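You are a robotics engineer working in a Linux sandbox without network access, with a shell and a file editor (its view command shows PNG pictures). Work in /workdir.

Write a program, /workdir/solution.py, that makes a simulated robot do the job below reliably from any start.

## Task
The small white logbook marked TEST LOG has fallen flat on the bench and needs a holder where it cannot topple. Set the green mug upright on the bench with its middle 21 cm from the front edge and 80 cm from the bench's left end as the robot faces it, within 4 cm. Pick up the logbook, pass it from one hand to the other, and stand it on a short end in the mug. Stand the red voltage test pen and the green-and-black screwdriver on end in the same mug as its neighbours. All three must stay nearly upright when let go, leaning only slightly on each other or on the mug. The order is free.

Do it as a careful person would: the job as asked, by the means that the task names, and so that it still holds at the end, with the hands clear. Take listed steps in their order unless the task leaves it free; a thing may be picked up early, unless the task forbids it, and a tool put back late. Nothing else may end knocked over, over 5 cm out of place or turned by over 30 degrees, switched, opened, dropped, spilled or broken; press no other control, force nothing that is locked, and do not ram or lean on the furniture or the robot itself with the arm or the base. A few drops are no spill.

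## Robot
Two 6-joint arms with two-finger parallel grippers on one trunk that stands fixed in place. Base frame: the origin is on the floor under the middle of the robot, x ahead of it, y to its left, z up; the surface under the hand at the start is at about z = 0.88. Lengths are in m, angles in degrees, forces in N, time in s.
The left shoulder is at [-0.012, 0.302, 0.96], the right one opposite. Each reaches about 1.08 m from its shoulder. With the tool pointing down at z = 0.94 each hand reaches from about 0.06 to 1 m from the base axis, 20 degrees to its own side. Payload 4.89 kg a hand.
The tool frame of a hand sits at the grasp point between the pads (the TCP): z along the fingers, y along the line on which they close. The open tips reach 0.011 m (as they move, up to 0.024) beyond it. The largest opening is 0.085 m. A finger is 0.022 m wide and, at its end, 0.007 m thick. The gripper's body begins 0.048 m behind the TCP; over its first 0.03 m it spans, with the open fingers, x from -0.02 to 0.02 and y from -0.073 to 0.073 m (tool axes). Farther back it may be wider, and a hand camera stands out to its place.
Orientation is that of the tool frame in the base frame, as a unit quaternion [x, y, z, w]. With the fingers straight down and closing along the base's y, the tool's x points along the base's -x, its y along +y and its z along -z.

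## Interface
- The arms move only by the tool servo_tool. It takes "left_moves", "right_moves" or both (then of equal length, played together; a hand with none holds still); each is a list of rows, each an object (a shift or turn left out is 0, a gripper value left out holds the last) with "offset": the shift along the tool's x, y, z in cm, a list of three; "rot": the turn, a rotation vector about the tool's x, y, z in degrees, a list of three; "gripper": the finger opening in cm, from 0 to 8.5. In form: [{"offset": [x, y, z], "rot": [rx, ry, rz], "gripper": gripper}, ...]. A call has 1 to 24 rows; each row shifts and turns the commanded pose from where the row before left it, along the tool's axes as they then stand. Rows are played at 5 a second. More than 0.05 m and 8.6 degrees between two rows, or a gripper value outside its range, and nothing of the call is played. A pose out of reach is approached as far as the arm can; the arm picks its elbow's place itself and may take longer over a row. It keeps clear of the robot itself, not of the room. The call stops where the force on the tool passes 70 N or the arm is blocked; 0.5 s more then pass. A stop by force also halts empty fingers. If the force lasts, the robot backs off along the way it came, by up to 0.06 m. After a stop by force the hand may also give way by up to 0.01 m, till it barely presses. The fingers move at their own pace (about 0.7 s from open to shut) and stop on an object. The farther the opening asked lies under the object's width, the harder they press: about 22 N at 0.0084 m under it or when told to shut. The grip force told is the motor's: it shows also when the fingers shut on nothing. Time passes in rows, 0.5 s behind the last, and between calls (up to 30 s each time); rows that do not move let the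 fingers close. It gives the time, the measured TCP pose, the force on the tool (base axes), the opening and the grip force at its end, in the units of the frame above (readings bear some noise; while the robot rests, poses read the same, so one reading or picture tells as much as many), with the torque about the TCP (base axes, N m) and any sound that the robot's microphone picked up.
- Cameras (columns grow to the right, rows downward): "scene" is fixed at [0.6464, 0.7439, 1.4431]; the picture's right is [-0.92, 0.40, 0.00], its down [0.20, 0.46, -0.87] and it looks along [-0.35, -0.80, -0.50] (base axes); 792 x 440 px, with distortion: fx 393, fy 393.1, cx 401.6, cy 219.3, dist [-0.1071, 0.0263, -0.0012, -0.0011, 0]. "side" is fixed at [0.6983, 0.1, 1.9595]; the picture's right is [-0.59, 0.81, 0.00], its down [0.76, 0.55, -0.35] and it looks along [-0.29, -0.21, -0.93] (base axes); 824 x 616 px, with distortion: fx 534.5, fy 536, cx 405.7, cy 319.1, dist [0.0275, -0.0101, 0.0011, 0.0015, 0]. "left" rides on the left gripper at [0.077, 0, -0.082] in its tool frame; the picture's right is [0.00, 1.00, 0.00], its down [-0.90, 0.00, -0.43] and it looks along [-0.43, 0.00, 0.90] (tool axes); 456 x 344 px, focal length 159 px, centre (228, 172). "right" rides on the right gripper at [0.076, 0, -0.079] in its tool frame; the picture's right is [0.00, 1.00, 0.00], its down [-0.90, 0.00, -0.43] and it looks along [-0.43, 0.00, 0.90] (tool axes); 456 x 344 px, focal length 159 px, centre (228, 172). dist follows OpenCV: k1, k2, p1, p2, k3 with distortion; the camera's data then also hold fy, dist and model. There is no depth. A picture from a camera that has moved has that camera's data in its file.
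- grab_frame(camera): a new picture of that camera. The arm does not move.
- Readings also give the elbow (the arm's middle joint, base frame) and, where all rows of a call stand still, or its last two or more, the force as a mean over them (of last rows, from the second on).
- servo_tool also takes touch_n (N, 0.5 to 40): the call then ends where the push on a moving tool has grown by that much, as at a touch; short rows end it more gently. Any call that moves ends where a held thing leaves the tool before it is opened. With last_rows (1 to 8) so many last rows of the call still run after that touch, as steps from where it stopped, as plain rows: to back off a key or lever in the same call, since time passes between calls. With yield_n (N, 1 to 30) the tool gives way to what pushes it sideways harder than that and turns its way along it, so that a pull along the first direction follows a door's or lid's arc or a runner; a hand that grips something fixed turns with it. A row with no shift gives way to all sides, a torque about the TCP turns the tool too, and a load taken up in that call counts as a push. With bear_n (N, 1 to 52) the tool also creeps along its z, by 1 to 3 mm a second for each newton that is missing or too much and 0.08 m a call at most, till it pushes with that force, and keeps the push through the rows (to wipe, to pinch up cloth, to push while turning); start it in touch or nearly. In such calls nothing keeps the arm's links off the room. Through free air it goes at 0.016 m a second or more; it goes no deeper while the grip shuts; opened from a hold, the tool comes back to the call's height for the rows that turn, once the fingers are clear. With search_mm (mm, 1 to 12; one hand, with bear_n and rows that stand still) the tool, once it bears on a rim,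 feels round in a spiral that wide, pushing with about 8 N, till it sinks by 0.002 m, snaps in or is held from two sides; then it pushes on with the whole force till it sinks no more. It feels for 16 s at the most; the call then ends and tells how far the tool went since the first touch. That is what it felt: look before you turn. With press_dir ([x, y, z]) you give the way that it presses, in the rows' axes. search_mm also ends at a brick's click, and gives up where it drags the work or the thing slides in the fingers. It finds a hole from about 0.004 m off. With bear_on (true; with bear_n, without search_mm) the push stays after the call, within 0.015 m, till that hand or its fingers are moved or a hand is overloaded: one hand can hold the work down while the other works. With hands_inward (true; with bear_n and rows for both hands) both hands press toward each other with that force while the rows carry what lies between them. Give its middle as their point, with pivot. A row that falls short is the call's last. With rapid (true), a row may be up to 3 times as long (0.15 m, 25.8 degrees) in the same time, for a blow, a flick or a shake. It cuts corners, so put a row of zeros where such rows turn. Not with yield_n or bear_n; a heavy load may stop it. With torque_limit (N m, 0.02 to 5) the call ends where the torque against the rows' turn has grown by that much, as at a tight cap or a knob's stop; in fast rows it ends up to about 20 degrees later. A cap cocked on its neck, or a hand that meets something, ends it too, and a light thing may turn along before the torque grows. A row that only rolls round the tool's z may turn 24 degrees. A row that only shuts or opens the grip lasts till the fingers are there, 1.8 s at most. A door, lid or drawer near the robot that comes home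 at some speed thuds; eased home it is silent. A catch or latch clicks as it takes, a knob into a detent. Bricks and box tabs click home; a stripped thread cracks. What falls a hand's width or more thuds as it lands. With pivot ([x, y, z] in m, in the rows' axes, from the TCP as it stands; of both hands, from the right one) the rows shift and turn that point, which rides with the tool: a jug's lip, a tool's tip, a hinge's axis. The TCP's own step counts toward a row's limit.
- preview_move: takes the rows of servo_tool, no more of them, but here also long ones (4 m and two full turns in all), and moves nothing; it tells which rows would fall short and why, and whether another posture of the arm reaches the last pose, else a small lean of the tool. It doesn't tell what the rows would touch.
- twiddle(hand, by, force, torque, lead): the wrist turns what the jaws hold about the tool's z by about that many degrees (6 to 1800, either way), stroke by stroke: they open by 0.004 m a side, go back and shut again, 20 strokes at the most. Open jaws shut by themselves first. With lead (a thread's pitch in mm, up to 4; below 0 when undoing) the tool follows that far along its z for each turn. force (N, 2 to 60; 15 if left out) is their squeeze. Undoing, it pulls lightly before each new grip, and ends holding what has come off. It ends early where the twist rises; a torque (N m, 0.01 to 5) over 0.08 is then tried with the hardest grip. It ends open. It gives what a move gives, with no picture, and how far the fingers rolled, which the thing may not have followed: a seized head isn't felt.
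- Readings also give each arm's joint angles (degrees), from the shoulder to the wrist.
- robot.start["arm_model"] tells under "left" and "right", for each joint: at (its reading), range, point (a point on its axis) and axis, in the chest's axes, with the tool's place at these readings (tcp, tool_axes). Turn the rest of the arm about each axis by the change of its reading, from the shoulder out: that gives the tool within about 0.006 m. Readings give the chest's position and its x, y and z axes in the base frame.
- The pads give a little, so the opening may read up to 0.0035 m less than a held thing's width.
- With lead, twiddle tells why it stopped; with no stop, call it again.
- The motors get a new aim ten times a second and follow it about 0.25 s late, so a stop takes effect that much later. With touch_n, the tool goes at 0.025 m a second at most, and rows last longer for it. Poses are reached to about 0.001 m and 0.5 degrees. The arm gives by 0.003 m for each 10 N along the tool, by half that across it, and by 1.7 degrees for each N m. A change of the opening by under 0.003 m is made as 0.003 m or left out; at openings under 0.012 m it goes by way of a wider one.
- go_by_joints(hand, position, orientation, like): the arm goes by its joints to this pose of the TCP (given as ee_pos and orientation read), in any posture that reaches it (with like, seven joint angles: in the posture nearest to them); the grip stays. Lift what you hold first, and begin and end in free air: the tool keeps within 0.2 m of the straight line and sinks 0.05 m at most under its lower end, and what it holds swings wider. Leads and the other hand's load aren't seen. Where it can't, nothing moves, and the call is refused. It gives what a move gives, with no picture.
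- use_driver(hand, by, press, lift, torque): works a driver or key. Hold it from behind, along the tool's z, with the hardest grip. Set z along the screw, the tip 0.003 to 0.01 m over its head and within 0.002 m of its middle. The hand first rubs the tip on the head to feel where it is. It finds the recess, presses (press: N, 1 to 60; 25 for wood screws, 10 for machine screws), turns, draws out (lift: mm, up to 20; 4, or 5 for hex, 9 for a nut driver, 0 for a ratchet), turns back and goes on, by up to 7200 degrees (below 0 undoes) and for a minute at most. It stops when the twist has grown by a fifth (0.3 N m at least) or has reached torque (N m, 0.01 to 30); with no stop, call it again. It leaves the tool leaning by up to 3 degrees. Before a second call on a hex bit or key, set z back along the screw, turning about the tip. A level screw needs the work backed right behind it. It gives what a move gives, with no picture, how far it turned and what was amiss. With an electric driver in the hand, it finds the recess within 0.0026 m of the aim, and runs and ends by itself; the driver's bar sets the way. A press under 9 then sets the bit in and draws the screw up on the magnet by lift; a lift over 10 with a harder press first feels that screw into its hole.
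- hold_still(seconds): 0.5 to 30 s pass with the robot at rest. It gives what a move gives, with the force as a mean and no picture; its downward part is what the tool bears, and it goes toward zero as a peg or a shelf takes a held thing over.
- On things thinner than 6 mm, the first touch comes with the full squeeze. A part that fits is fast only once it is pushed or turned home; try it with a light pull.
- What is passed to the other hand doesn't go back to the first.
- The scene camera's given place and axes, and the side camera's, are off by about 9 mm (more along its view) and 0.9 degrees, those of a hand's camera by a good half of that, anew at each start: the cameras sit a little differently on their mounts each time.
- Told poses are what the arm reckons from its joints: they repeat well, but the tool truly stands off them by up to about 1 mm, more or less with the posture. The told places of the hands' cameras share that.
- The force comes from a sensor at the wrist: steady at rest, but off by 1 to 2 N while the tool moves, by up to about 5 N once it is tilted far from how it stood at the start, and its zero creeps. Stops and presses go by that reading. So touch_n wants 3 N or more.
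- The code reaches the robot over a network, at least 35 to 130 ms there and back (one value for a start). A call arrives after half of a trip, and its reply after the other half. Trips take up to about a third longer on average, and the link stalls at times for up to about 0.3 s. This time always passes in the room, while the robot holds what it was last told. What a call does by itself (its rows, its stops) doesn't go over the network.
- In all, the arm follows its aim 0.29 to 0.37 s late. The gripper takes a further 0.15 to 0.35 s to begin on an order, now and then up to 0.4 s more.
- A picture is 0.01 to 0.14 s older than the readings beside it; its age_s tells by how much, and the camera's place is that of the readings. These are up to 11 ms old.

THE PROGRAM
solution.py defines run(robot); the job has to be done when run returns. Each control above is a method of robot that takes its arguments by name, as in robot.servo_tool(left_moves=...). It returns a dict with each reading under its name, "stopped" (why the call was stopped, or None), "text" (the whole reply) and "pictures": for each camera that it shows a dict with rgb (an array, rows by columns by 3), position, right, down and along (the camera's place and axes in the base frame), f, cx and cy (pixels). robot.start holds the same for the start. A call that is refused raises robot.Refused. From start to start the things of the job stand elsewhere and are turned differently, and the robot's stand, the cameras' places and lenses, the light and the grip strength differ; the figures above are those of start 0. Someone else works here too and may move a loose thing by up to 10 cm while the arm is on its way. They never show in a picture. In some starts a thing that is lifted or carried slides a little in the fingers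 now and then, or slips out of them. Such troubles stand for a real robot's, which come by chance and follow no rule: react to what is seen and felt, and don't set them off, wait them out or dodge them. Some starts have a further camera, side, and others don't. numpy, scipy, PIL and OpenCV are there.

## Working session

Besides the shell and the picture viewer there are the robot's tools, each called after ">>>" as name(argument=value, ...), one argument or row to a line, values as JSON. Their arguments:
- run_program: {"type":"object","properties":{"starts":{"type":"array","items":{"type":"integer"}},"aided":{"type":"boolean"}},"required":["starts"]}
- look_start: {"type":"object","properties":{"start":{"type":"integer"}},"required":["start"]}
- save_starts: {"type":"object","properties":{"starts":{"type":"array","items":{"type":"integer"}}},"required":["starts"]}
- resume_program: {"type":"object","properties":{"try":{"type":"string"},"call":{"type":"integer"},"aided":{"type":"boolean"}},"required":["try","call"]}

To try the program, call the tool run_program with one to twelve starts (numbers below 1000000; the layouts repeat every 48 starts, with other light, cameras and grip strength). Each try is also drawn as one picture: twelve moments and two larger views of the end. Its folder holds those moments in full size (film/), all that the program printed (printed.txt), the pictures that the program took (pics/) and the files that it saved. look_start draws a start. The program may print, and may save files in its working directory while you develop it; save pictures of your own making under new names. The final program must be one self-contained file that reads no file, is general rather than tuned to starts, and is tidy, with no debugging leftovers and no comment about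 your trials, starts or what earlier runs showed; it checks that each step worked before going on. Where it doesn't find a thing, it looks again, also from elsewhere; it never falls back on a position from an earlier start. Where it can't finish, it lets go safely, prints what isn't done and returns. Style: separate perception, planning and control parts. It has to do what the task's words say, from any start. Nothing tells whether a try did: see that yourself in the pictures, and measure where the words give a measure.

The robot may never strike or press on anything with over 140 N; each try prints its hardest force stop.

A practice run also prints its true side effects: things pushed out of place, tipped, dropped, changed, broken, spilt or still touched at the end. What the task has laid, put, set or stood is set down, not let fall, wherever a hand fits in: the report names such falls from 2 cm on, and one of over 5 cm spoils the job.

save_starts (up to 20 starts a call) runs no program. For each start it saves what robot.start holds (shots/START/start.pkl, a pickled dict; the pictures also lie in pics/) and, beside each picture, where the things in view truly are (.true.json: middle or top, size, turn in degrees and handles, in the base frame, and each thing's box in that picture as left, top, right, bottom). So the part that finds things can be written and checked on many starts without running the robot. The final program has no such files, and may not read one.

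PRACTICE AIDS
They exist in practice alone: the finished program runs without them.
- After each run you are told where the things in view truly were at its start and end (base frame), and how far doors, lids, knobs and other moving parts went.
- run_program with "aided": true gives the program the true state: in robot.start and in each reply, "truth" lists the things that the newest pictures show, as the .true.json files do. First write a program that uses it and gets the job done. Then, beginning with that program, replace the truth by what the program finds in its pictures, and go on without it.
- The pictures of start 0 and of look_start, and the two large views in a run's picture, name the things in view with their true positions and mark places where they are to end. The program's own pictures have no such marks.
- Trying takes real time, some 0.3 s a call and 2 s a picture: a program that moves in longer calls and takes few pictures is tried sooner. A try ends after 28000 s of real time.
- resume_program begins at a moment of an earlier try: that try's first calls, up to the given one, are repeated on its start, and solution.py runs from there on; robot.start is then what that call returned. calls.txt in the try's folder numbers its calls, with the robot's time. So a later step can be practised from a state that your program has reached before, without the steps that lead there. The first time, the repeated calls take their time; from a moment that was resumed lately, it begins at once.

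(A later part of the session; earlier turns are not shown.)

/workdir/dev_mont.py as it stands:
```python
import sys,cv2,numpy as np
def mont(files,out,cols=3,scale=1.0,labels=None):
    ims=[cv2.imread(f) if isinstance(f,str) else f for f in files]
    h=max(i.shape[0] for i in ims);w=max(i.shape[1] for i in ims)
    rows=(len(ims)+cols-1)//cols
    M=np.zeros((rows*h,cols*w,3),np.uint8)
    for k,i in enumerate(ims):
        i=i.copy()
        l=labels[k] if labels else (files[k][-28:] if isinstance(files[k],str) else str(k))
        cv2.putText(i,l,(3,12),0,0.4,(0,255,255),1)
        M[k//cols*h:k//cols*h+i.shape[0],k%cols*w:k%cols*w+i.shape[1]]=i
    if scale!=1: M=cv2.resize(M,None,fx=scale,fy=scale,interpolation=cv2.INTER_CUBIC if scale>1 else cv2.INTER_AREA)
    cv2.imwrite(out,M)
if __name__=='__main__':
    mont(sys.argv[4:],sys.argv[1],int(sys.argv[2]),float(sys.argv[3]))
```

```bash
cd /workdir; ls -la . src dev runs; wc -l src/* dev/*
```

```text
.:
total 48
drwxr-xr-x  9 agent agent 4096 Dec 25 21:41 .
drwxr-xr-x 22 root  root  4096 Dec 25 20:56 ..
drwxr-xr-x  2 agent agent 4096 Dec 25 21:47 dev
-rw-r--r--  1 agent agent  676 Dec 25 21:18 dev_list.py
-rw-r--r--  1 agent agent  789 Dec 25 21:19 dev_mont.py
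drwxr-xr-x  2 agent agent 4096 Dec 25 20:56 pics
drwxr-xr-x  7 agent agent 4096 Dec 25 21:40 runs
drwxr-xr-x 42 agent agent 4096 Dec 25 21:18 shots
-rw-r--r--  1 agent agent 2425 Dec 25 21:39 solution.py
drwxr-xr-x  2 agent agent 4096 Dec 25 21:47 src
drwxr-xr-x  3 agent agent 4096 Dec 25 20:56 start0
drwxr-xr-x  2 agent agent 4096 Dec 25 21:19 v

dev:
total 68
drwxr-xr-x 2 agent agent 4096 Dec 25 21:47 .
drwxr-xr-x 9 agent agent 4096 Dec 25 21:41 ..
-rw-r--r-- 1 agent agent 1965 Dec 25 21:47 common.py
-rw-r--r-- 1 agent agent 1461 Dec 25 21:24 e1.py
-rw-r--r-- 1 agent agent 5323 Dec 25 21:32 e2.py
-rw-r--r-- 1 agent agent  746 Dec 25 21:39 e3.py
-rw-r--r-- 1 agent agent 1976 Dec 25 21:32 explib.py
-rw-r--r-- 1 agent agent 5155 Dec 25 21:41 t_cal.py
-rw-r--r-- 1 agent agent 5196 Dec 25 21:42 t_cal2.py
-rw-r--r-- 1 agent agent 2111 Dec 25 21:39 t_col.py
-rw-r--r-- 1 agent agent 1383 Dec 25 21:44 t_dim.py
-rw-r--r-- 1 agent agent 1358 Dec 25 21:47 t_find.py
-rw-r--r-- 1 agent agent 1093 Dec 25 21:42 t_noise.py
-rw-r--r-- 1 agent agent 1515 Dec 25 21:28 t_ortho.py

runs:
total 28
drwxr-xr-x 7 agent agent 4096 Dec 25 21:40 .
drwxr-xr-x 9 agent agent 4096 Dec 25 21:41 ..
drwxr-xr-x 4 agent agent 4096 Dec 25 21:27 003_start0
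drwxr-xr-x 4 agent agent 4096 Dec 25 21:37 004_start0
drwxr-xr-x 4 agent agent 4096 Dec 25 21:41 005_start1
drwxr-xr-x 4 agent agent 4096 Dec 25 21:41 005_start5
drwxr-xr-x 4 agent agent 4096 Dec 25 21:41 005_start7

src:
total 44
drwxr-xr-x 2 agent agent  4096 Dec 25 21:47 .
drwxr-xr-x 9 agent agent  4096 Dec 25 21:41 ..
-rw-r--r-- 1 agent agent  6253 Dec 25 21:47 a_head.py
-rw-r--r-- 1 agent agent 26475 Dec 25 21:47 b_perception.py
  175 src/a_head.py
  522 src/b_perception.py
   32 dev/common.py
   26 dev/e1.py
   67 dev/e2.py
   18 dev/e3.py
   31 dev/explib.py
   75 dev/t_cal.py
   76 dev/t_cal2.py
   28 dev/t_col.py
   23 dev/t_dim.py
   21 dev/t_find.py
   13 dev/t_noise.py
   29 dev/t_ortho.py
 1136 total
```

```bash
cd /workdir; cat src/a_head.py src/b_perception.py
```

```text
"""Stand the logbook, the test pen and the screwdriver in the green mug.

The mug is carried to its place by the rim. Each long thing is taken near its
top with the fingers slanted by 45 degrees, so that a quarter turn of the wrist
stands it on end. The logbook changes hands on its way and goes against the back
wall of the mug; the pen and the screwdriver go into the two corners before it.

Parts: shapes and geometry, perception, planning, control, the job.
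Lengths are in metres, angles in degrees, poses are 4 x 4 matrices in the base frame.
"""
import itertools
from dataclasses import dataclass

import cv2
import numpy as np
from scipy.optimize import least_squares
from scipy.spatial import ConvexHull, cKDTree
from scipy.spatial.transform import Rotation

BENCH_Z = 0.88
GOAL_FROM_FRONT = 0.21
GOAL_FROM_LEFT = 0.80
UP = np.array([0.0, 0.0, 1.0])
SIDES = {"left": 1.0, "right": -1.0}


class Setback(Exception):
    """A step did not work out; it may be tried again."""


class Dropped(Setback):
    """The held thing has left the fingers."""


# =============================================================================
# Geometry and shapes
# =============================================================================

def heading(yaw):
    return np.array([np.cos(np.radians(yaw)), np.sin(np.radians(yaw)), 0.0])


def wrapped(angle):
    return (angle + 180.0) % 360.0 - 180.0


def turn(vector):
    """Rotation matrix of a rotation vector in degrees."""
    return Rotation.from_rotvec(vector, degrees=True).as_matrix()


def turn_vector(rotation):
    return Rotation.from_matrix(rotation).as_rotvec(degrees=True)


def axes(yaw, pitch=0.0):
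    """Axes with z down and x along the heading, then z pitched up toward the heading."""
    ahead = heading(yaw)
    cos, sin = np.cos(np.radians(pitch)), np.sin(np.radians(pitch))
    x, z = cos * ahead + sin * UP, sin * ahead - cos * UP
    return np.column_stack([x, np.cross(z, x), z])


def pose(position=(0.0, 0.0, 0.0), rotation=None):
    result = np.eye(4)
    result[:3, 3] = position
    if rotation is not None:
        result[:3, :3] = rotation
    return result


def apply(frame, points):
    return np.asarray(points) @ frame[:3, :3].T + frame[:3, 3]


def shifted(frame, shift):
    return pose(frame[:3, 3] + shift, frame[:3, :3])


def yaw_of(frame):
    """The yaw of `axes`, read from the y axis."""
    return np.degrees(np.arctan2(frame[0, 1], -frame[1, 1]))


def lean_of(frame):
    """How far a thing is from standing on its foot."""
    return np.degrees(np.arccos(np.clip(-frame[2, 2], -1.0, 1.0)))


def ring(radius, height, count=24):
    angles = np.linspace(0.0, 2.0 * np.pi, count, endpoint=False)
    return np.column_stack([radius * np.cos(angles), radius * np.sin(angles), np.full(count, -height)])


def lathed(*profile, count=24):
    """Corners of a round body, from (height, radius) pairs."""
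    return np.vstack([ring(radius, height, count) for height, radius in profile])


def block(thickness, width, low, high, bevel):
    """Corners of a box with bevelled edges."""
    half = np.array([thickness, width, high - low]) / 2.0
    signs = np.array(list(itertools.product((-1.0, 1.0), repeat=3)))
    corners = np.vstack([signs * (half - bevel * (1.0 - face)) for face in np.eye(3)])
    return corners - [0.0, 0.0, (low + high) / 2.0]


class Part:
    """A convex piece of a thing, in one paint."""

    def __init__(self, paint, corners):
        self.paint = paint
        self.corners = corners
        self.planes = np.unique(ConvexHull(corners).equations.round(7), axis=0)


@dataclass(frozen=True, eq=False)
class Shape:
    """A thing's own frame sits in its foot, with z pointing out of the foot.

    Standing, its axes are axes(yaw); lying, they are axes(yaw, 90). Heights count from the foot.
    """
    name: str
    parts: tuple
    length: float
    width: float
    thickness: float
    balance: float = 0.0       # height at which it is carried level
    hold: float = 0.0          # height at which it is held to be stood up
    hold_width: float = 0.0
    marks: tuple = ()          # (paint, from, to, width) of the patches seen on it as it lies

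    def point(self, frame, height):
        return apply(frame, [0.0, 0.0, -height])

    def lying(self, middle, yaw):
        foot = np.array([middle[0], middle[1], BENCH_Z + self.thickness / 2.0])
        return pose(foot + self.length / 2.0 * heading(yaw), axes(yaw, 90.0))

    def middle(self, frame):
        return self.point(frame, self.length / 2.0)


MUG_RADIUS = 0.039
MUG_BORE = 0.0345
MUG_HEIGHT = 0.095
MUG_FLOOR = 0.007
MUG_HANDLE = np.array([[0.046, 0.0, -0.081], [0.057, 0.0, -0.079], [0.067, 0.0, -0.070], [0.072, 0.0, -0.056],
                       [0.068, 0.0, -0.041], [0.058, 0.0, -0.031], [0.046, 0.0, -0.026]])

MUG = Shape("mug", (
    Part("green", lathed((0.0, 0.034), (0.002, 0.037), (0.007, MUG_RADIUS), (0.093, MUG_RADIUS), count=40)),
    Part("lining", lathed((0.0935, 0.038), (MUG_HEIGHT, 0.038), count=40)),
), length=MUG_HEIGHT, width=2.0 * MUG_RADIUS, thickness=2.0 * MUG_RADIUS)

LOGBOOK = Shape("logbook", (Part("pale", block(0.012, 0.060, 0.0, 0.140, 0.0005)),),
                length=0.140, width=0.060, thickness=0.012, balance=0.070, hold=0.117, hold_width=0.060,
                marks=(("pale", 0.003, 0.137, 0.054),))

PEN = Shape("test pen", (Part("red", block(0.016, 0.020, 0.030, 0.135, 0.002)),),
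            length=0.135, width=0.020, thickness=0.016, balance=0.078, hold=0.117, hold_width=0.020,
            marks=(("red", 0.032, 0.133, 0.016),))

SCREWDRIVER = Shape("screwdriver", (
    Part("green", lathed((0.0, 0.005), (0.002, 0.0095), (0.006, 0.013), (0.012, 0.015), (0.017, 0.0153))),
    Part("dark", lathed((0.017, 0.0153), (0.052, 0.0155), (0.066, 0.0143), (0.079, 0.0118))),
    Part("green", lathed((0.079, 0.0115), (0.096, 0.012), (0.101, 0.010), (0.104, 0.006))),
), length=0.204, width=0.031, thickness=0.031, balance=0.058, hold=0.128, hold_width=0.006,
    marks=(("green", 0.002, 0.016, 0.020), ("dark", 0.020, 0.076, 0.022), ("green", 0.082, 0.102, 0.018)))

LONG_THINGS = (LOGBOOK, PEN, SCREWDRIVER)


def mug_pose(place, handle_yaw):
    return pose([place[0], place[1], BENCH_Z], axes(handle_yaw))


# =============================================================================
# Perception
# =============================================================================

def ramp(value, low, high):
    return np.clip((value - low) / (high - low), 0.0, 1.0)


class Grid:
    """A level raster: rows run along x, columns along y."""

    def __init__(self, x_span, y_span, step):
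        self.origin = np.array([x_span[0], y_span[0]])
        self.step = step
        self.shape = (round((x_span[1] - x_span[0]) / step), round((y_span[1] - y_span[0]) / step))

    def place(self, cells):
        return self.origin + self.step * np.asarray(cells)


class View:
    """A hand camera's picture, with its geometry and its paints told apart against the bench's colour."""

    def __init__(self, picture, mount):
        self.rgb = picture["rgb"].astype(np.float32)
        self.told_position = np.array(picture["position"], dtype=float)
        told = np.column_stack([picture["right"], picture["down"], picture["along"]])
        self.told_axes = Rotation.from_matrix(told).as_matrix()
        self.lens = np.array([[picture["f"], 0.0, picture["cx"] - 0.5],
                              [0.0, picture["f"], picture["cy"] - 0.5], [0.0, 0.0, 1.0]])
        self.set_mount(mount)
        self._sort_paints()

    def set_mount(self, mount):
        """Correct the told pose by a shift and a turn in the camera's own axes."""
        self.position = self.told_position + self.told_axes @ mount[:3]
        self.axes = self.told_axes @ turn(mount[3:6])

    def project(self, points):
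        rays = (points - self.position) @ self.axes @ self.lens.T
        return rays[..., :2] / np.maximum(rays[..., 2:], 1e-3)

    def rays(self, pixels):
        return np.column_stack([pixels, np.ones(len(pixels))]) @ np.linalg.inv(self.lens).T @ self.axes.T

    def on_level(self, pixels, z):
        rays = self.rays(pixels)
        return self.position + rays * (z - self.position[2]) / rays[:, 2:]

    def shows(self, pixels, border=1):
        height, width = self.rgb.shape[:2]
        return np.all((pixels >= border) & (pixels <= [width - 1 - border, height - 1 - border]), axis=-1)

    @staticmethod
    def read(image, pixels):
        """The image's values at an array of pixels of one or two dimensions."""
        table = np.atleast_2d(pixels[..., 0]), np.atleast_2d(pixels[..., 1])
        values = cv2.remap(image, *(half.astype(np.float32) for half in table), cv2.INTER_LINEAR)
        return values.reshape(pixels.shape[:-1] + image.shape[2:])

    def from_above(self, image, grid, z):
        """The image as it falls on a level plane; zero where the camera does not see."""
        corner = np.append(grid.origin, z) - self.position
        to_pixels = self.lens @ self.axes.T @ np.column_stack([[0.0, grid.step, 0.0], [grid.step, 0.0, 0.0], corner])
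        flat = cv2.warpPerspective(image.astype(np.float32), to_pixels, grid.shape[::-1],
                                   flags=cv2.INTER_LINEAR | cv2.WARP_INVERSE_MAP)
        rows, columns = np.ogrid[:grid.shape[0], :grid.shape[1]]
        flat[to_pixels[2] @ [0, 0, 1] + to_pixels[2, 0] * columns + to_pixels[2, 1] * rows < 0.02] = 0.0
        return flat

    def _bench_colour(self, smooth):
        """The usual colour of the bright pixels that look at the bench within the arms' reach."""
        pixels = np.mgrid[0:smooth.shape[1]:6, 0:smooth.shape[0]:6].reshape(2, -1).T
        spots = self.on_level(pixels, BENCH_Z)
        near = (self.rays(pixels)[:, 2] < 0.0) & (np.abs(spots[:, 0] - 0.55) < 0.15) & (np.abs(spots[:, 1]) < 0.7)
        colours = smooth[pixels[:, 1], pixels[:, 0]]
        colours = colours[near] if near.sum() > 50 else colours
        colours = colours[colours.sum(axis=1) >= 0.75 * np.percentile(colours.sum(axis=1), 75)]
        warmth = colours[:, 0] / (colours[:, 1] + 1.0)
        return np.median(colours[warmth <= np.percentile(warmth, 30) + 0.03], axis=0)

    def _sort_paints(self):
        smooth = cv2.GaussianBlur(self.rgb, (0, 0), 0.8)
        bench = self._bench_colour(smooth)
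        ratio = np.log((smooth + 10.0) / (bench + 10.0))
        red, blue, light = ratio[..., 0] - ratio[..., 1], ratio[..., 2] - ratio[..., 1], ratio.mean(axis=2)
        self.tone = (smooth / bench).astype(np.float32)
        green = ramp(-red, 0.05, 0.14) * ramp(-blue, 0.06, 0.16)
        warm = ramp(red + 0.2 * blue, 0.012, 0.032) * ramp(-red, -0.22, -0.15)
        paints = {
            "green": green,
            "red": ramp(red, 0.22, 0.42) * ramp(blue, -0.45, -0.3),
            "dark": ramp(-light, 0.45, 0.7) * ramp(red, -0.08, -0.02) * ramp(-red, -0.3, -0.2),
            "pale": warm * ramp(light, -0.85, -0.65),
            "bright": ramp(light, 0.04, 0.12),
            "lining": ramp(red, -0.1, -0.03) * ramp(light, -1.2, -0.9),
        }
        self.paint = {name: image.astype(np.float32) for name, image in paints.items()}
        self.bare = self._bare_bench(red, blue, light)

    @staticmethod
    def _bare_bench(red, blue, light):
        """Pixels that show the empty bench top, its shadows and small stains included."""
        shade = np.minimum(light, 0.0)
        other = (np.abs(red + 0.02 * shade) > 0.036 - 0.02 * shade) | (blue > 0.05) | (blue < -0.06 + 0.2 * shade)
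        other |= (light < -0.55) | (light > 0.2)
        other = cv2.morphologyEx(other.astype(np.uint8), cv2.MORPH_CLOSE, np.ones((3, 3), np.uint8))
        _, labels, stats, _ = cv2.connectedComponentsWithStats(other)
        large = stats[:, cv2.CC_STAT_AREA] > 70
        large[0] = False
        return ~large[labels]


# ----------------------------------------------------------------------------- camera mounts

def bench_texture(view, grid, z):
    """Stains and scratches of the bare bench seen from above, and where they are valid."""
    inner = cv2.erode(view.bare.astype(np.uint8), np.ones((7, 7), np.uint8), borderValue=0)
    valid = (view.from_above(inner, grid, z) > 0.99).astype(np.float32)
    grey = view.from_above(np.log(view.rgb.mean(axis=2) + 10.0), grid, z) * valid
    fine, coarse = (cv2.GaussianBlur(grey, (0, 0), blur) / (cv2.GaussianBlur(valid, (0, 0), blur) + 1e-6)
                    for blur in (1.2, 5.0))
    return (fine - coarse) * valid, valid.astype(np.uint8)


def peak_offset(before, top, after):
    """Where the parabola through three samples peaks, relative to the middle one."""
    return np.clip(0.5 * (after - before) / np.maximum(2.0 * top - before - after, 1e-9), -1.0, 1.0)


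def match_bench_marks(views, grid, z, reach, half=12):
    """Rows of (first view, second view, pixel in the first, pixel in the second)."""
    textures, valids = zip(*(bench_texture(view, grid, z) for view in views))
    valids = [cv2.erode(valid, np.ones((2 * half - 5, 2 * half - 5), np.uint8)) for valid in valids]
    wide = half + reach
    matches = []
    for first, texture in enumerate(textures):
        mask = np.pad(valids[first][wide:-wide, wide:-wide], wide)
        marks = cv2.goodFeaturesToTrack(texture, 40, 0.01, 15, mask=mask, blockSize=13)
        for column, row in ([] if marks is None else marks.reshape(-1, 2).astype(int)):
            patch = texture[row - half:row + half + 1, column - half:column + half + 1]
            for second, other in enumerate(textures):
                if second == first or not valids[second][row, column]:
                    continue
                area = other[row - wide:row + wide + 1, column - wide:column + wide + 1]
                score = cv2.matchTemplate(area, patch, cv2.TM_CCOEFF_NORMED)
                _, top, _, (j, i) = cv2.minMaxLoc(score)
                if top < 0.7 or min(i, j) == 0 or max(i, j) == 2 * reach:
                    continue
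                found = (row + i - reach + peak_offset(*score[i - 1:i + 2, j]),
                         column + j - reach + peak_offset(*score[i, j - 1:j + 2]))
                matches.append([first, second, *views[first].project(np.append(grid.place((row, column)), z)),
                                *views[second].project(np.append(grid.place(found), z))])
    return np.array(matches).reshape(-1, 6)


def calibrate_mount(views, spot):
    """How a camera sits on its hand, from views of one patch of bench; None if they share too few marks."""
    grid = Grid((spot[0] - 0.25, spot[0] + 0.22), (spot[1] - 0.32, spot[1] + 0.32), 0.001)
    spread = np.array([0.005, 0.005, 0.008, 0.6, 0.6, 0.6, 0.001])
    guess = np.zeros(7)

    def misfit(values, matches):
        gaps = np.zeros((len(matches), 3))
        for index, view in enumerate(views):
            view.set_mount(values)
            first, second = matches[:, 0] == index, matches[:, 1] == index
            gaps[first] += view.on_level(matches[first, 2:4], BENCH_Z + values[6])
< truncated lines 346-402 >
...ef outline_mask(view, shape, frame):
    """The pixels that a thing covers, with a rim for its shadow and its thin ends."""
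    mask = np.zeros(view.bare.shape, np.uint8)
    solids = [part.corners for part in shape.parts]
    solids.append(np.vstack([MUG_HANDLE + [0.004, side, 0.0] for side in (-0.006, 0.006)]) if shape is MUG
                  else lathed((0.0, 0.005), (shape.length, 0.005), count=6))
    for corners in solids:
        points = apply(frame, corners)
        if ((points - view.position) @ view.axes[:, 2]).min() > 0.03:
            cv2.fillConvexPoly(mask, cv2.convexHull(view.project(points).round().astype(np.int32)), 1)
    return cv2.dilate(mask, np.ones((7, 7), np.uint8)) > 0


class Clutter:
    """Space above the bench that no view has shown to be empty, the things of the job left out."""

    LEVELS = np.arange(0.0, 0.13, 0.01)
    BACK_DEPTH = 0.5
    BACK_HEIGHT = 0.4

    def __init__(self, bench):
        self.bench = bench
        left = bench.corner[1]
        self.grid = Grid((bench.corner[0] + 0.015, bench.corner[0] + self.BACK_DEPTH), (left - 1.8, left), 0.005)
        self.free = np.zeros((len(self.LEVELS), *self.grid.shape), bool)
        self._tree = None

    def carve(self, view, things):
        empty = view.bare.copy()
        for shape, frame in things.items():
            empty |= outline_mask(view, shape, frame)
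        for layer, level in zip(self.free, self.LEVELS):
            layer |= view.from_above(empty, self.grid, BENCH_Z + level) > 0.9
        self._tree = None

    def distance(self, points):
        if self._tree is None:
            solid = np.logical_and.accumulate(~self.free, axis=0)
            solid &= cv2.morphologyEx(solid[0].astype(np.uint8), cv2.MORPH_OPEN, np.ones((2, 2), np.uint8)) > 0
            cells = np.argwhere(solid)
            heights = BENCH_Z + 0.005 + self.LEVELS[cells[:, 0]]
            self._tree = cKDTree(np.column_stack([self.grid.place(cells[:, 1:]), heights]))
        near = self._tree.query(points, distance_upper_bound=0.12)[0] - self.grid.step / 2.0
        back = np.maximum(self.BACK_DEPTH - self.bench.depth(points), points[..., 2] - BENCH_Z - self.BACK_HEIGHT)
        return np.minimum(near, back)


# ----------------------------------------------------------------------------- fitting shapes

def hidden_by(part, frame, eye, points):
    """Which points the part hides from the eye."""
    inverse = np.linalg.inv(frame)
    eye, points = apply(inverse, eye), apply(inverse, points)
    start = part.planes[:, :3] @ eye + part.planes[:, 3] + 0.0004
    slope = (points - eye) @ part.planes[:, :3].T
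    crossing = -start / np.where(np.abs(slope) < 1e-12, 1e-12, slope)
    enter = np.where(slope < 0.0, crossing, 0.0).max(axis=1)
    leave = np.where(slope < 0.0, 1.0, crossing).min(axis=1)
    return enter < np.minimum(leave, 0.995)


def outline_samples(view, part, frame, blockers, spacing=2.5):
    """Visible points on a part's outline, in the thing's frame, with their outward normals in the picture."""
    corners = apply(frame, part.corners)
    if ((corners - view.position) @ view.axes[:, 2]).min() < 0.02:
        return np.zeros((0, 3)), np.zeros((0, 2))
    pixels = view.project(corners)
    loop = cv2.convexHull(pixels.astype(np.float32), returnPoints=False).ravel()
    following = np.roll(loop, -1)
    sides = pixels[following] - pixels[loop]
    lengths = np.maximum(np.linalg.norm(sides, axis=1), 1e-9)
    ends = np.cumsum(lengths)
    along = np.linspace(0.0, ends[-1], int(np.clip(ends[-1] / spacing, 8, 200)), endpoint=False)
    side = np.searchsorted(ends, along, side="right")
    share = (1.0 - (ends[side] - along) / lengths[side])[:, None]
    points = (1.0 - share) * part.corners[loop[side]] + share * part.corners[following[side]]
    normals = sides[side, ::-1] * [1.0, -1.0] / lengths[side, None]
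    placed = apply(frame, points)
    visible = view.shows(view.project(placed), border=4)
    for other, other_frame in blockers:
        if other is not part:
            visible &= ~hidden_by(other, other_frame, view.position, placed)
    return points[visible], normals[visible]


def find_edges(view, paint, pixels, normals, reach):
    """How far along each normal the paint ends, and whether it clearly does."""
    steps = np.arange(-reach - 2.0, reach + 2.1, 0.5)
    lines = pixels[:, None] + steps[:, None] * normals[:, None]
    tone, member = view.read(view.tone, lines), view.read(view.paint[paint], lines)
    change = (tone[:, 5:-3] - tone[:, 3:-5])
    grey = change.mean(axis=2, keepdims=True)
    contrast = np.sqrt(grey[..., 0] ** 2 + 4.0 * ((change - grey) ** 2).sum(axis=2))
    border = np.maximum(member[:, :-8], member[:, 1:-7]) * (1.0 - np.minimum(member[:, 8:], member[:, 7:-1]))
    peaks = (contrast[:, 1:-1] >= contrast[:, :-2]) & (contrast[:, 1:-1] >= contrast[:, 2:])
    offsets = steps[5:-5]
    score = peaks * border[:, 1:-1] * np.sqrt(ramp(contrast[:, 1:-1], 0.01, 0.08))
    best = (score * (1.0 - 0.3 * (offsets / reach) ** 2)).argmax(axis=1)
    rows = np.arange(len(pixels))
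    refined = offsets[best] + 0.5 * peak_offset(*(contrast[rows, best + k] for k in range(3)))
    return refined, score[rows, best] > 0.25


@dataclass
class Fit:
    frame: np.ndarray
    support: float       # the share of the visible outline that was found where it should be


def fit_shape(shape, views, guess, spread, about=0.0, others=(), reaches=(10, 6, 3, 3)):
    """Move a shape until its outline meets the edges in the views.

    `spread` is how far it may be from the guess: shifts along and turns about its own
    axes, the turns taken at the height `about`. `others` are (shape, pose) pairs that may hide it.
    """
    spread = np.asarray(spread, dtype=float)
    pivot = pose([0.0, 0.0, -about])
    fixed = [(part, frame) for other, frame in others for part in other.parts]

    def placed(values):
        change = values * spread
        return guess @ pivot @ pose(change[:3], turn(change[3:])) @ np.linalg.inv(pivot)

    def misses(values, edges):
        frame = placed(values)
        return np.concatenate([np.einsum("ij,ij->i", view.project(apply(frame, points)), normals) - wanted
                               for view, points, normals, wanted in edges])

    values, support = np.zeros(6), 0.0
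    for reach in reaches:
        frame = placed(values)
        edges, looked = [], 0
        for view, part in itertools.product(views, shape.parts):
            points, normals = outline_samples(view, part, frame, fixed + [(own, frame) for own in shape.parts])
            if len(points):
                pixels = view.project(apply(frame, points))
                offsets, clear = find_edges(view, part.paint, pixels, normals, reach)
                wanted = np.einsum("ij,ij->i", pixels, normals) + offsets
                edges.append((view, points[clear], normals[clear], wanted[clear]))
                looked += len(points)
        if sum(len(edge[1]) for edge in edges) < 8:
            return Fit(frame, 0.0)
        slack = max(0.7, reach / 4.0)

        def cost(trial):
            miss = misses(trial, edges) / slack
            return np.concatenate([0.5 * np.sign(miss) * np.sqrt(np.log1p(miss ** 2)), trial])

        values = least_squares(cost, values, max_nfev=12).x
        support = (np.abs(misses(values, edges)) < 1.2).sum() / looked
    return Fit(placed(values), support)


# ----------------------------------------------------------------------------- finding things

def lying_template(shape, yaw, step):
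    """Per paint, a kernel that sums to one where the thing lies about the kernel's middle."""
    size = int((shape.length / 2.0 + 0.03) / step)
    cells = np.mgrid[-size:size + 1, -size:size + 1].transpose(1, 2, 0) * step
    height = shape.length / 2.0 - cells @ heading(yaw)[:2]
    across = np.abs(cells @ heading(yaw + 90.0)[:2])

    def patch(low, high, width):
        return ((height >= low) & (height <= high) & (across <= width / 2.0)).astype(np.float32)

    low, high = shape.marks[0][1], shape.marks[-1][2]
    around = patch(low - 0.024, high + 0.024, shape.width + 0.04) - patch(low - 0.012, high + 0.012, shape.width + 0.018)
    kernels = {paint: -around / around.sum() for paint, *_ in shape.marks}
    for paint, *extent in shape.marks:
        inside = patch(*extent)
        kernels[paint] = kernels[paint] + inside / inside.sum() / len(shape.marks)
    return kernels


def lying_candidates(shape, view, bench, count=3):
    """Poses at which the thing may lie flat on the bench, the likeliest first."""
    left = bench.corner[1]
    grid = Grid((bench.corner[0] - 0.06, bench.corner[0] + 0.56),
                (max(view.position[1] - 0.6, left - 1.8), min(view.position[1] + 0.6, left)), 0.004)
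    maps = {paint: view.from_above(view.paint[paint], grid, BENCH_Z + 0.7 * shape.thickness)
            for paint, *_ in shape.marks}
    yaws = np.arange(0.0, 360.0 if len(shape.marks) > 1 else 180.0, 7.5)
    scores = np.array([sum(cv2.filter2D(maps[paint], -1, kernel, borderType=cv2.BORDER_CONSTANT)
                           for paint, kernel in lying_template(shape, yaw, grid.step).items()) for yaw in yaws])
    best = scores.max(axis=0)
    candidates = []
    while len(candidates) < count and best.max() > 0.35:
        row, column = np.unravel_index(best.argmax(), best.shape)
        candidates.append(shape.lying(grid.place((row, column)), yaws[scores[:, row, column].argmax()]))
        best[max(row - 12, 0):row + 13, max(column - 12, 0):column + 13] = 0.0
    return candidates


def paint_along(views, paint, frame, low, high, across=0.0, lift=0.0):
    """The mean of a paint on a line along a thing, over the views that show the line."""
    points = apply(frame, [[lift, across, -height] for height in np.linspace(low, high, 9)])
    values = [view.read(view.paint[paint], view.project(points)).mean()
              for view in views if view.shows(view.project(points)).all()]
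    return np.mean(values) if values else 0.0


def reversed_end(shape, frame):
    """The same outline with the other end as the foot."""
    low, high = (-extreme([part.corners[:, 2] for part in shape.parts]) for extreme in (np.max, np.min))
    middle = pose([0.0, 0.0, -(low + high) / 2.0])
    return frame @ middle @ pose(rotation=turn([180.0, 0.0, 0.0])) @ np.linalg.inv(middle)


def tip_first(views, frame):
    """The pen's pose with the white tip as its foot."""
    def tip_whiteness(option):
        beside = np.mean([paint_along(views, "bright", option, 0.005, 0.024, across) for across in (-0.012, 0.012)])
        return paint_along(views, "bright", option, 0.005, 0.024, lift=0.002) - 0.5 * beside

    return max((frame, reversed_end(PEN, frame)), key=tip_whiteness)


def fit_lying(shape, views, guess, others=(), reaches=(10, 6, 3, 3)):
    return fit_shape(shape, views, guess, [0.0005, 0.02, 0.02, 20.0, 0.05, 0.05], shape.balance, others, reaches)


def find_lying(shape, views, bench):
    """The best supported pose of a thing lying flat on the bench, or None."""
    fits = []
    for view in views:
        for guess in lying_candidates(shape, view, bench):
            fit = fit_lying(shape, [view], guess, reaches=(5, 3, 3))
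            paints = [paint_along([view], paint, fit.frame, low, high, across * width, 0.4 * shape.thickness)
                      for paint, low, high, width in shape.marks for across in (-0.35, 0.35)]
            fits.append(Fit(fit.frame, fit.support * min(1.0, np.mean(paints) / 0.6)))
    fits = [fit for fit in fits if fit.support > 0.5]
    if not fits:
        return None

    def agrees(one, other):
        return np.linalg.norm(shape.point(one.frame, shape.balance) - shape.point(other.frame, shape.balance)) < 0.04

    best = max(fits, key=lambda one: one.support + 0.3 * sum(other.support for other in fits if agrees(one, other)))
    frame = fit_lying(shape, views, best.frame, reaches=(4, 3)).frame
    return tip_first(views, frame) if shape is PEN else frame


def mug_candidates(view, bench, count=3):
    """Places at which the mug may stand: a green wall under a mouth that is not green."""
    grid = Grid((bench.corner[0], bench.corner[0] + 0.5), (view.position[1] - 0.55, view.position[1] + 0.55), 0.006)
    feet = grid.place(np.argwhere(np.ones(grid.shape)))
    feet = np.column_stack([feet, np.full(len(feet), BENCH_Z)])
    toward = (view.position - feet) * [1.0, 1.0, 0.0]
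    toward /= np.maximum(np.linalg.norm(toward, axis=1, keepdims=True), 1e-6)
    across = np.cross(UP, toward)

    def mean_paint(paint, offsets):
        offsets = np.array(offsets)
        points = feet[:, None] + offsets[:, :1] * toward[:, None] + offsets[:, 1:2] * across[:, None] + offsets[:, 2:] * UP
        return view.read(view.paint[paint], view.project(points)).mean(axis=1)

    wall = [[*MUG_RADIUS * heading(angle)[:2], height] for angle in (-40, -20, 0, 20, 40) for height in (0.015, 0.045, 0.075)]
    mouth = [[*0.024 * heading(angle)[:2], MUG_HEIGHT] for angle in range(0, 360, 45)]
    beside = [[0.0, side * 0.052, height] for side in (-1, 1) for height in (0.01, 0.05, 0.09)]
    score = mean_paint("green", wall) * mean_paint("lining", mouth) - 0.7 * mean_paint("green", beside)
    places = []
    while len(places) < count and score.max() > 0.35:
        places.append(feet[score.argmax()])
        score[np.linalg.norm(feet - places[-1], axis=1) < 0.06] = 0.0
    return places


def fit_mug(views, guess, others=(), reaches=(10, 6, 3, 3)):
    fit = fit_shape(MUG, views, guess, [0.02, 0.02, 0.001, 0.02, 0.02, 0.0], others=others, reaches=reaches)
    return Fit(mug_pose(fit.frame[:3, 3], yaw_of(guess)), fit.support)


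def find_handle(views, place):
    """The heading of the mug's handle: the one whose visible arc is green."""
    yaws = np.arange(0.0, 360.0, 5.0)
    points = np.vstack([apply(mug_pose(place, yaw), MUG_HANDLE) for yaw in yaws])
    score = np.zeros(len(points))
    for view in views:
        pixels = view.project(points)
        beyond = view.position + 3.0 * (points - view.position)
        clear = view.shows(pixels) & ~hidden_by(MUG.parts[0], mug_pose(place, 0.0), view.position, beyond)
        green, bare = view.read(view.paint["green"], pixels), view.read(view.bare.astype(np.float32), pixels)
        score += clear * (green - 0.5 * bare)
    score = score.reshape(len(yaws), -1).sum(axis=1)
    return yaws[np.argmax(score + np.roll(score, 1) + np.roll(score, -1))]


def find_mug(views, bench):
    """The best supported pose of the mug standing on the bench, or None."""
    fits = [fit_mug([view], mug_pose(place, 0.0), reaches=(5, 3, 3))
            for view in views for place in mug_candidates(view, bench)]
    best = max(fits, key=lambda fit: fit.support, default=None)
    if best is None or best.support < 0.45:
        return None
    place = fit_mug(views, best.frame, reaches=(4, 3)).frame[:3, 3]
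    return mug_pose(place, find_handle(views, place))
```

```bash
cd /workdir; sed -n 165,232p src/b_perception.py; cat dev/common.py dev/t_find.py dev/explib.py
```

```text
    def misfit(values, matches):
        gaps = np.zeros((len(matches), 3))
        for index, view in enumerate(views):
            view.set_mount(values)
            first, second = matches[:, 0] == index, matches[:, 1] == index
            gaps[first] += view.on_level(matches[first, 2:4], BENCH_Z + values[6])
            gaps[second] -= view.on_level(matches[second, 4:6], BENCH_Z + values[6])
        return np.concatenate([gaps[:, :2].ravel() / 0.0007, values / spread])

    for reach in (20, 6):
        for view in views:
            view.set_mount(guess)
        matches = match_bench_marks(views, grid, BENCH_Z + guess[6], reach)
        if len(matches) < 40:
            return None
        for loss in ("soft_l1", "cauchy"):
            guess = least_squares(misfit, guess, loss=loss, x_scale=spread, args=(matches,)).x
    return guess[:6] if np.median(np.abs(misfit(guess, matches))) < 1.5 else None


# ----------------------------------------------------------------------------- the bench

@dataclass
class Bench:
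    corner: np.ndarray      # the front left corner
    yaw: float              # heading from the front edge toward the back

    def spot(self, from_front, from_left, height=0.0):
        return self.corner + from_front * heading(self.yaw) + from_left * heading(self.yaw - 90.0) + height * UP

    def depth(self, points):
        return (points - self.corner) @ heading(self.yaw)


def find_bench(views):
    """The bench's front edge and left end, or None if the views do not show both."""
    grid = Grid((0.15, 0.65), (-0.6, 1.3), 0.002)
    bare = np.max([view.from_above(view.bare, grid, BENCH_Z) for view in views], axis=0) > 0.5
    seen = np.max([view.from_above(np.ones_like(view.bare), grid, BENCH_Z) for view in views], axis=0) > 0.5
    bare = cv2.morphologyEx(bare.astype(np.uint8), cv2.MORPH_OPEN, np.ones((9, 9), np.uint8))
    count, labels, stats, _ = cv2.connectedComponentsWithStats(bare, connectivity=4)
    if count < 2:
        return None
    top = labels == 1 + np.argmax(stats[1:, cv2.CC_STAT_AREA])
    columns = np.flatnonzero(top.any(axis=0))
    front = grid.place(np.column_stack([top[:, columns].argmax(axis=0) - 0.5, columns]))
    line = least_squares(lambda p: p[0] + p[1] * front[:, 1] - front[:, 0], [np.median(front[:, 0]), 0.0],
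                         loss="cauchy", f_scale=0.004)
    if (np.abs(line.fun) < 0.008).sum() * grid.step < 0.6:
        return None
    yaw = -np.degrees(np.arctan(line.x[1]))
    origin = np.array([line.x[0], 0.0, BENCH_Z])
    rows = np.flatnonzero(top.any(axis=1))
    ends = np.column_stack([rows, grid.shape[1] - top[rows, ::-1].argmax(axis=1)])
    depth = (grid.place(ends) - origin[:2]) @ heading(yaw)[:2]
    ends = ends[(depth > 0.01) & (depth < 0.12)]
    if len(ends) < 20 or seen[ends[:, 0], np.minimum(ends[:, 1] + 15, grid.shape[1] - 1)].mean() < 0.5:
        return None
    left = np.percentile((grid.place(ends) - origin[:2]) @ heading(yaw + 90.0)[:2], 75)
    return Bench(origin + left * heading(yaw + 90.0), yaw)


def outline_mask(view, shape, frame):
    """The pixels that a thing covers, with a rim for its shadow and its thin ends."""
    mask = np.zeros(view.bare.shape, np.uint8)
    solids = [part.corners for part in shape.parts]
    solids.append(np.vstack([MUG_HANDLE + [0.004, side, 0.0] for side in (-0.006, 0.006)]) if shape is MUG
                  else lathed((0.0, 0.005), (shape.length, 0.005), count=6))
import sys,pickle,json,glob,time,importlib.util,warnings
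sys.path.insert(0,'/workdir')
import numpy as np,cv2
from dev_mont import mont
np.set_printoptions(precision=2,suppress=True,linewidth=160)
def load(*parts):
    import types
    m=types.ModuleType('sol');sys.modules['sol']=m
    exec(compile(''.join(open(f).read() for f in sorted(glob.glob('/workdir/src/*.py')) if not parts or f.split('/')[-1][0] in parts),'sol','exec'),m.__dict__);return m
TN={'mug':'mug','logbook':'fire test logbook','test pen':'voltage test pen','screwdriver':'cross screwdriver'}
def err(S,shape,frame,t):
    if frame is None: return None
    if shape is S.MUG:
        c=np.array(t['centre'])-0.019*S.heading(t['yaw']);return np.r_[(frame[:2,3]-c[:2])*1e3,S.wrapped(S.yaw_of(frame)-t['yaw'])]
    y=t['yaw']+(180 if shape is S.SCREWDRIVER else 0);d=S.wrapped(S.yaw_of(frame)-y)
    if shape is S.LOGBOOK:d=(d+90)%180-90
    e=shape.middle(frame)-t['centre'];return np.r_[e@S.heading(y)*1e3,e@S.heading(y+90)*1e3,d]
def overlay(S,view,items,scale=3,crop=None):
    im=cv2.resize(view.rgb[...,::-1].astype('u1'),None,fx=scale,fy=scale,interpolation=cv2.INTER_CUBIC);allp=[]
    for shape,frame in items:
        if frame is None: continue
        bl=[(p,f) for s,f in items if f is not None for p in s.parts]
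        for part in shape.parts:
            pts,n=S.outline_samples(view,part,frame,bl)
            if not len(pts):continue
            px=view.project(S.apply(frame,pts));off,ok=S.find_edges(view,part.paint,px,n,3);allp.append(px)
            for p,nn,o,k in zip(px,n,off,ok):
                q=((p+.5)*scale).astype(int);cv2.circle(im,tuple(q.tolist()),1,(0,255,255) if k and abs(o)<1.2 else (255,0,255),-1)
    if crop and allp:
        c=((np.vstack(allp).min(0)+np.vstack(allp).max(0))/2*scale).astype(int);x=np.clip(c[0]-crop//2,0,im.shape[1]-crop);y=np.clip(c[1]-crop//2,0,im.shape[0]-crop);im=im[y:y+crop,x:x+crop]
    elif crop: im=im[:crop,:crop]
    return im
from common import *
S=load('a','b');ims=[];bims=[]
for st in(1,5,7):
    log=pickle.load(open(f'runs/005_start{st}/log.pkl','rb'));V={};T={}
    for c,r,l in log:
        for t in r['truth']:T[t['name']]=t
    t0=time.time()
    for h,s in(('left',1),('right',-1)):
        V[h]=[S.View(r['pictures'][h],np.zeros(6)) for c,r,l in log if c==h]
        m=S.calibrate_mount(V[h][3:8],(.54,s*.18));print(st,h,m[:3]*1e3,m[3:])
        for v in V[h]:v.set_mount(m)
    sv=V['left'][:3]+V['right'][:3];print('t',time.time()-t0)
    b=S.find_bench(sv);print(b,np.array(T['repair bench top']['top'])+[-.38,.9,0],time.time()-t0)
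    f=S.find_mug(sv,b);print('mug',err(S,S.MUG,f,T['mug']),time.time()-t0);things={S.MUG:f}
    for sh in S.LONG_THINGS:
        f=S.find_lying(sh,sv,b);print(sh.name,err(S,sh,f,T[TN[sh.name]]),time.time()-t0);things[sh]=f
    C=S.Clutter(b)
    for v in V['left'][:8]+V['right'][:8]:C.carve(v,{k:f for k,f in things.items() if f is not None})
    H=np.logical_and.accumulate(~C.free,0).sum(0);bims.append(cv2.resize(cv2.applyColorMap((H*19).astype('u1'),cv2.COLORMAP_JET),None,fx=3,fy=3,interpolation=0))
    for sh,v in((S.MUG,V['right'][2]),(S.MUG,V['right'][4]),(S.SCREWDRIVER,V['right'][4]),(S.LOGBOOK,V['left'][3]),(S.PEN,V['left'][3])): ims.append(overlay(S,v,[(sh,things[sh])],4,340))
mont(ims,'v/a.png',5);mont(bims,'v/b.png',1)
import numpy as np, pickle, time
from scipy.spatial.transform import Rotation as Rot
UP=np.array([0,0,1.])
def tool_axes(yaw,pitch):
    d=np.array([np.cos(np.radians(yaw)),np.sin(np.radians(yaw)),0]);c,s=np.cos(np.radians(pitch)),np.sin(np.radians(pitch))
    x=d*c+UP*s;z=d*s-UP*c
    return np.column_stack([x,np.cross(z,x),z])
class X:
    def __init__(s,robot):
        s.r=robot;s.last=robot.start;s.log=[];s.ang={h:np.array([180.,0]) for h in('left','right')}
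    def pose(s,h):
        return np.array(s.last[h+'_ee_pos']),Rot.from_quat(s.last[h+'_orientation']).as_matrix()
    def go(s,h,p,yaw=None,pitch=None,g=None,step=0.045,**kw):
        p=np.array(p,float);p0,R0=s.pose(h);a0=s.ang[h];a1=np.array([a0[0] if yaw is None else yaw,a0[1] if pitch is None else pitch])
        n=int(max(1,np.ceil(np.linalg.norm(p-p0)/step),np.ceil(np.linalg.norm(a1-a0)/7.5)))
        rows=[];pp,RR=p0,R0
        for i in range(1,n+1):
            t=i/n;pn=p0+(p-p0)*t;Rn=tool_axes(*(a0+(a1-a0)*t))
            r={'offset':(RR.T@(pn-pp)*100).tolist(),'rot':Rot.from_matrix(RR.T@Rn).as_rotvec(degrees=True).tolist()}
            if g is not None:r['gripper']=g
            rows.append(r);pp,RR=pn,Rn
        for k in range(0,n,24):
            t0=time.time();s.last=s.r.servo_tool(**{h+'_moves':rows[k:k+24]},**kw)
        s.ang[h]=a1
        q,Rq=s.pose(h)
        print(h,'t',s.last['time'],'err',np.round((q-p)*1e3,1),np.round(Rot.from_matrix(Rq.T@tool_axes(*a1)).as_rotvec(degrees=True),2),'stop',str(s.last['stopped'])[:70],'F',s.last[h+'_wrist_force'],'w',s.last[h+'_gripper_width'],s.last[h+'_finger_force'],'q',np.round(s.last[h+'_joint angles']).astype(int))
    def grip(s,h,g):
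        s.last=s.r.servo_tool(**{h+'_moves':[{'gripper':g}]});print('grip',g,s.last[h+'_gripper_width'],s.last[h+'_finger_force'],s.last['time'])
    def snap(s,c):
        r=s.r.grab_frame(camera=c);s.log.append((c,r,s.last));return r
    def save(s): pickle.dump(s.log,open('log.pkl','wb'))
```

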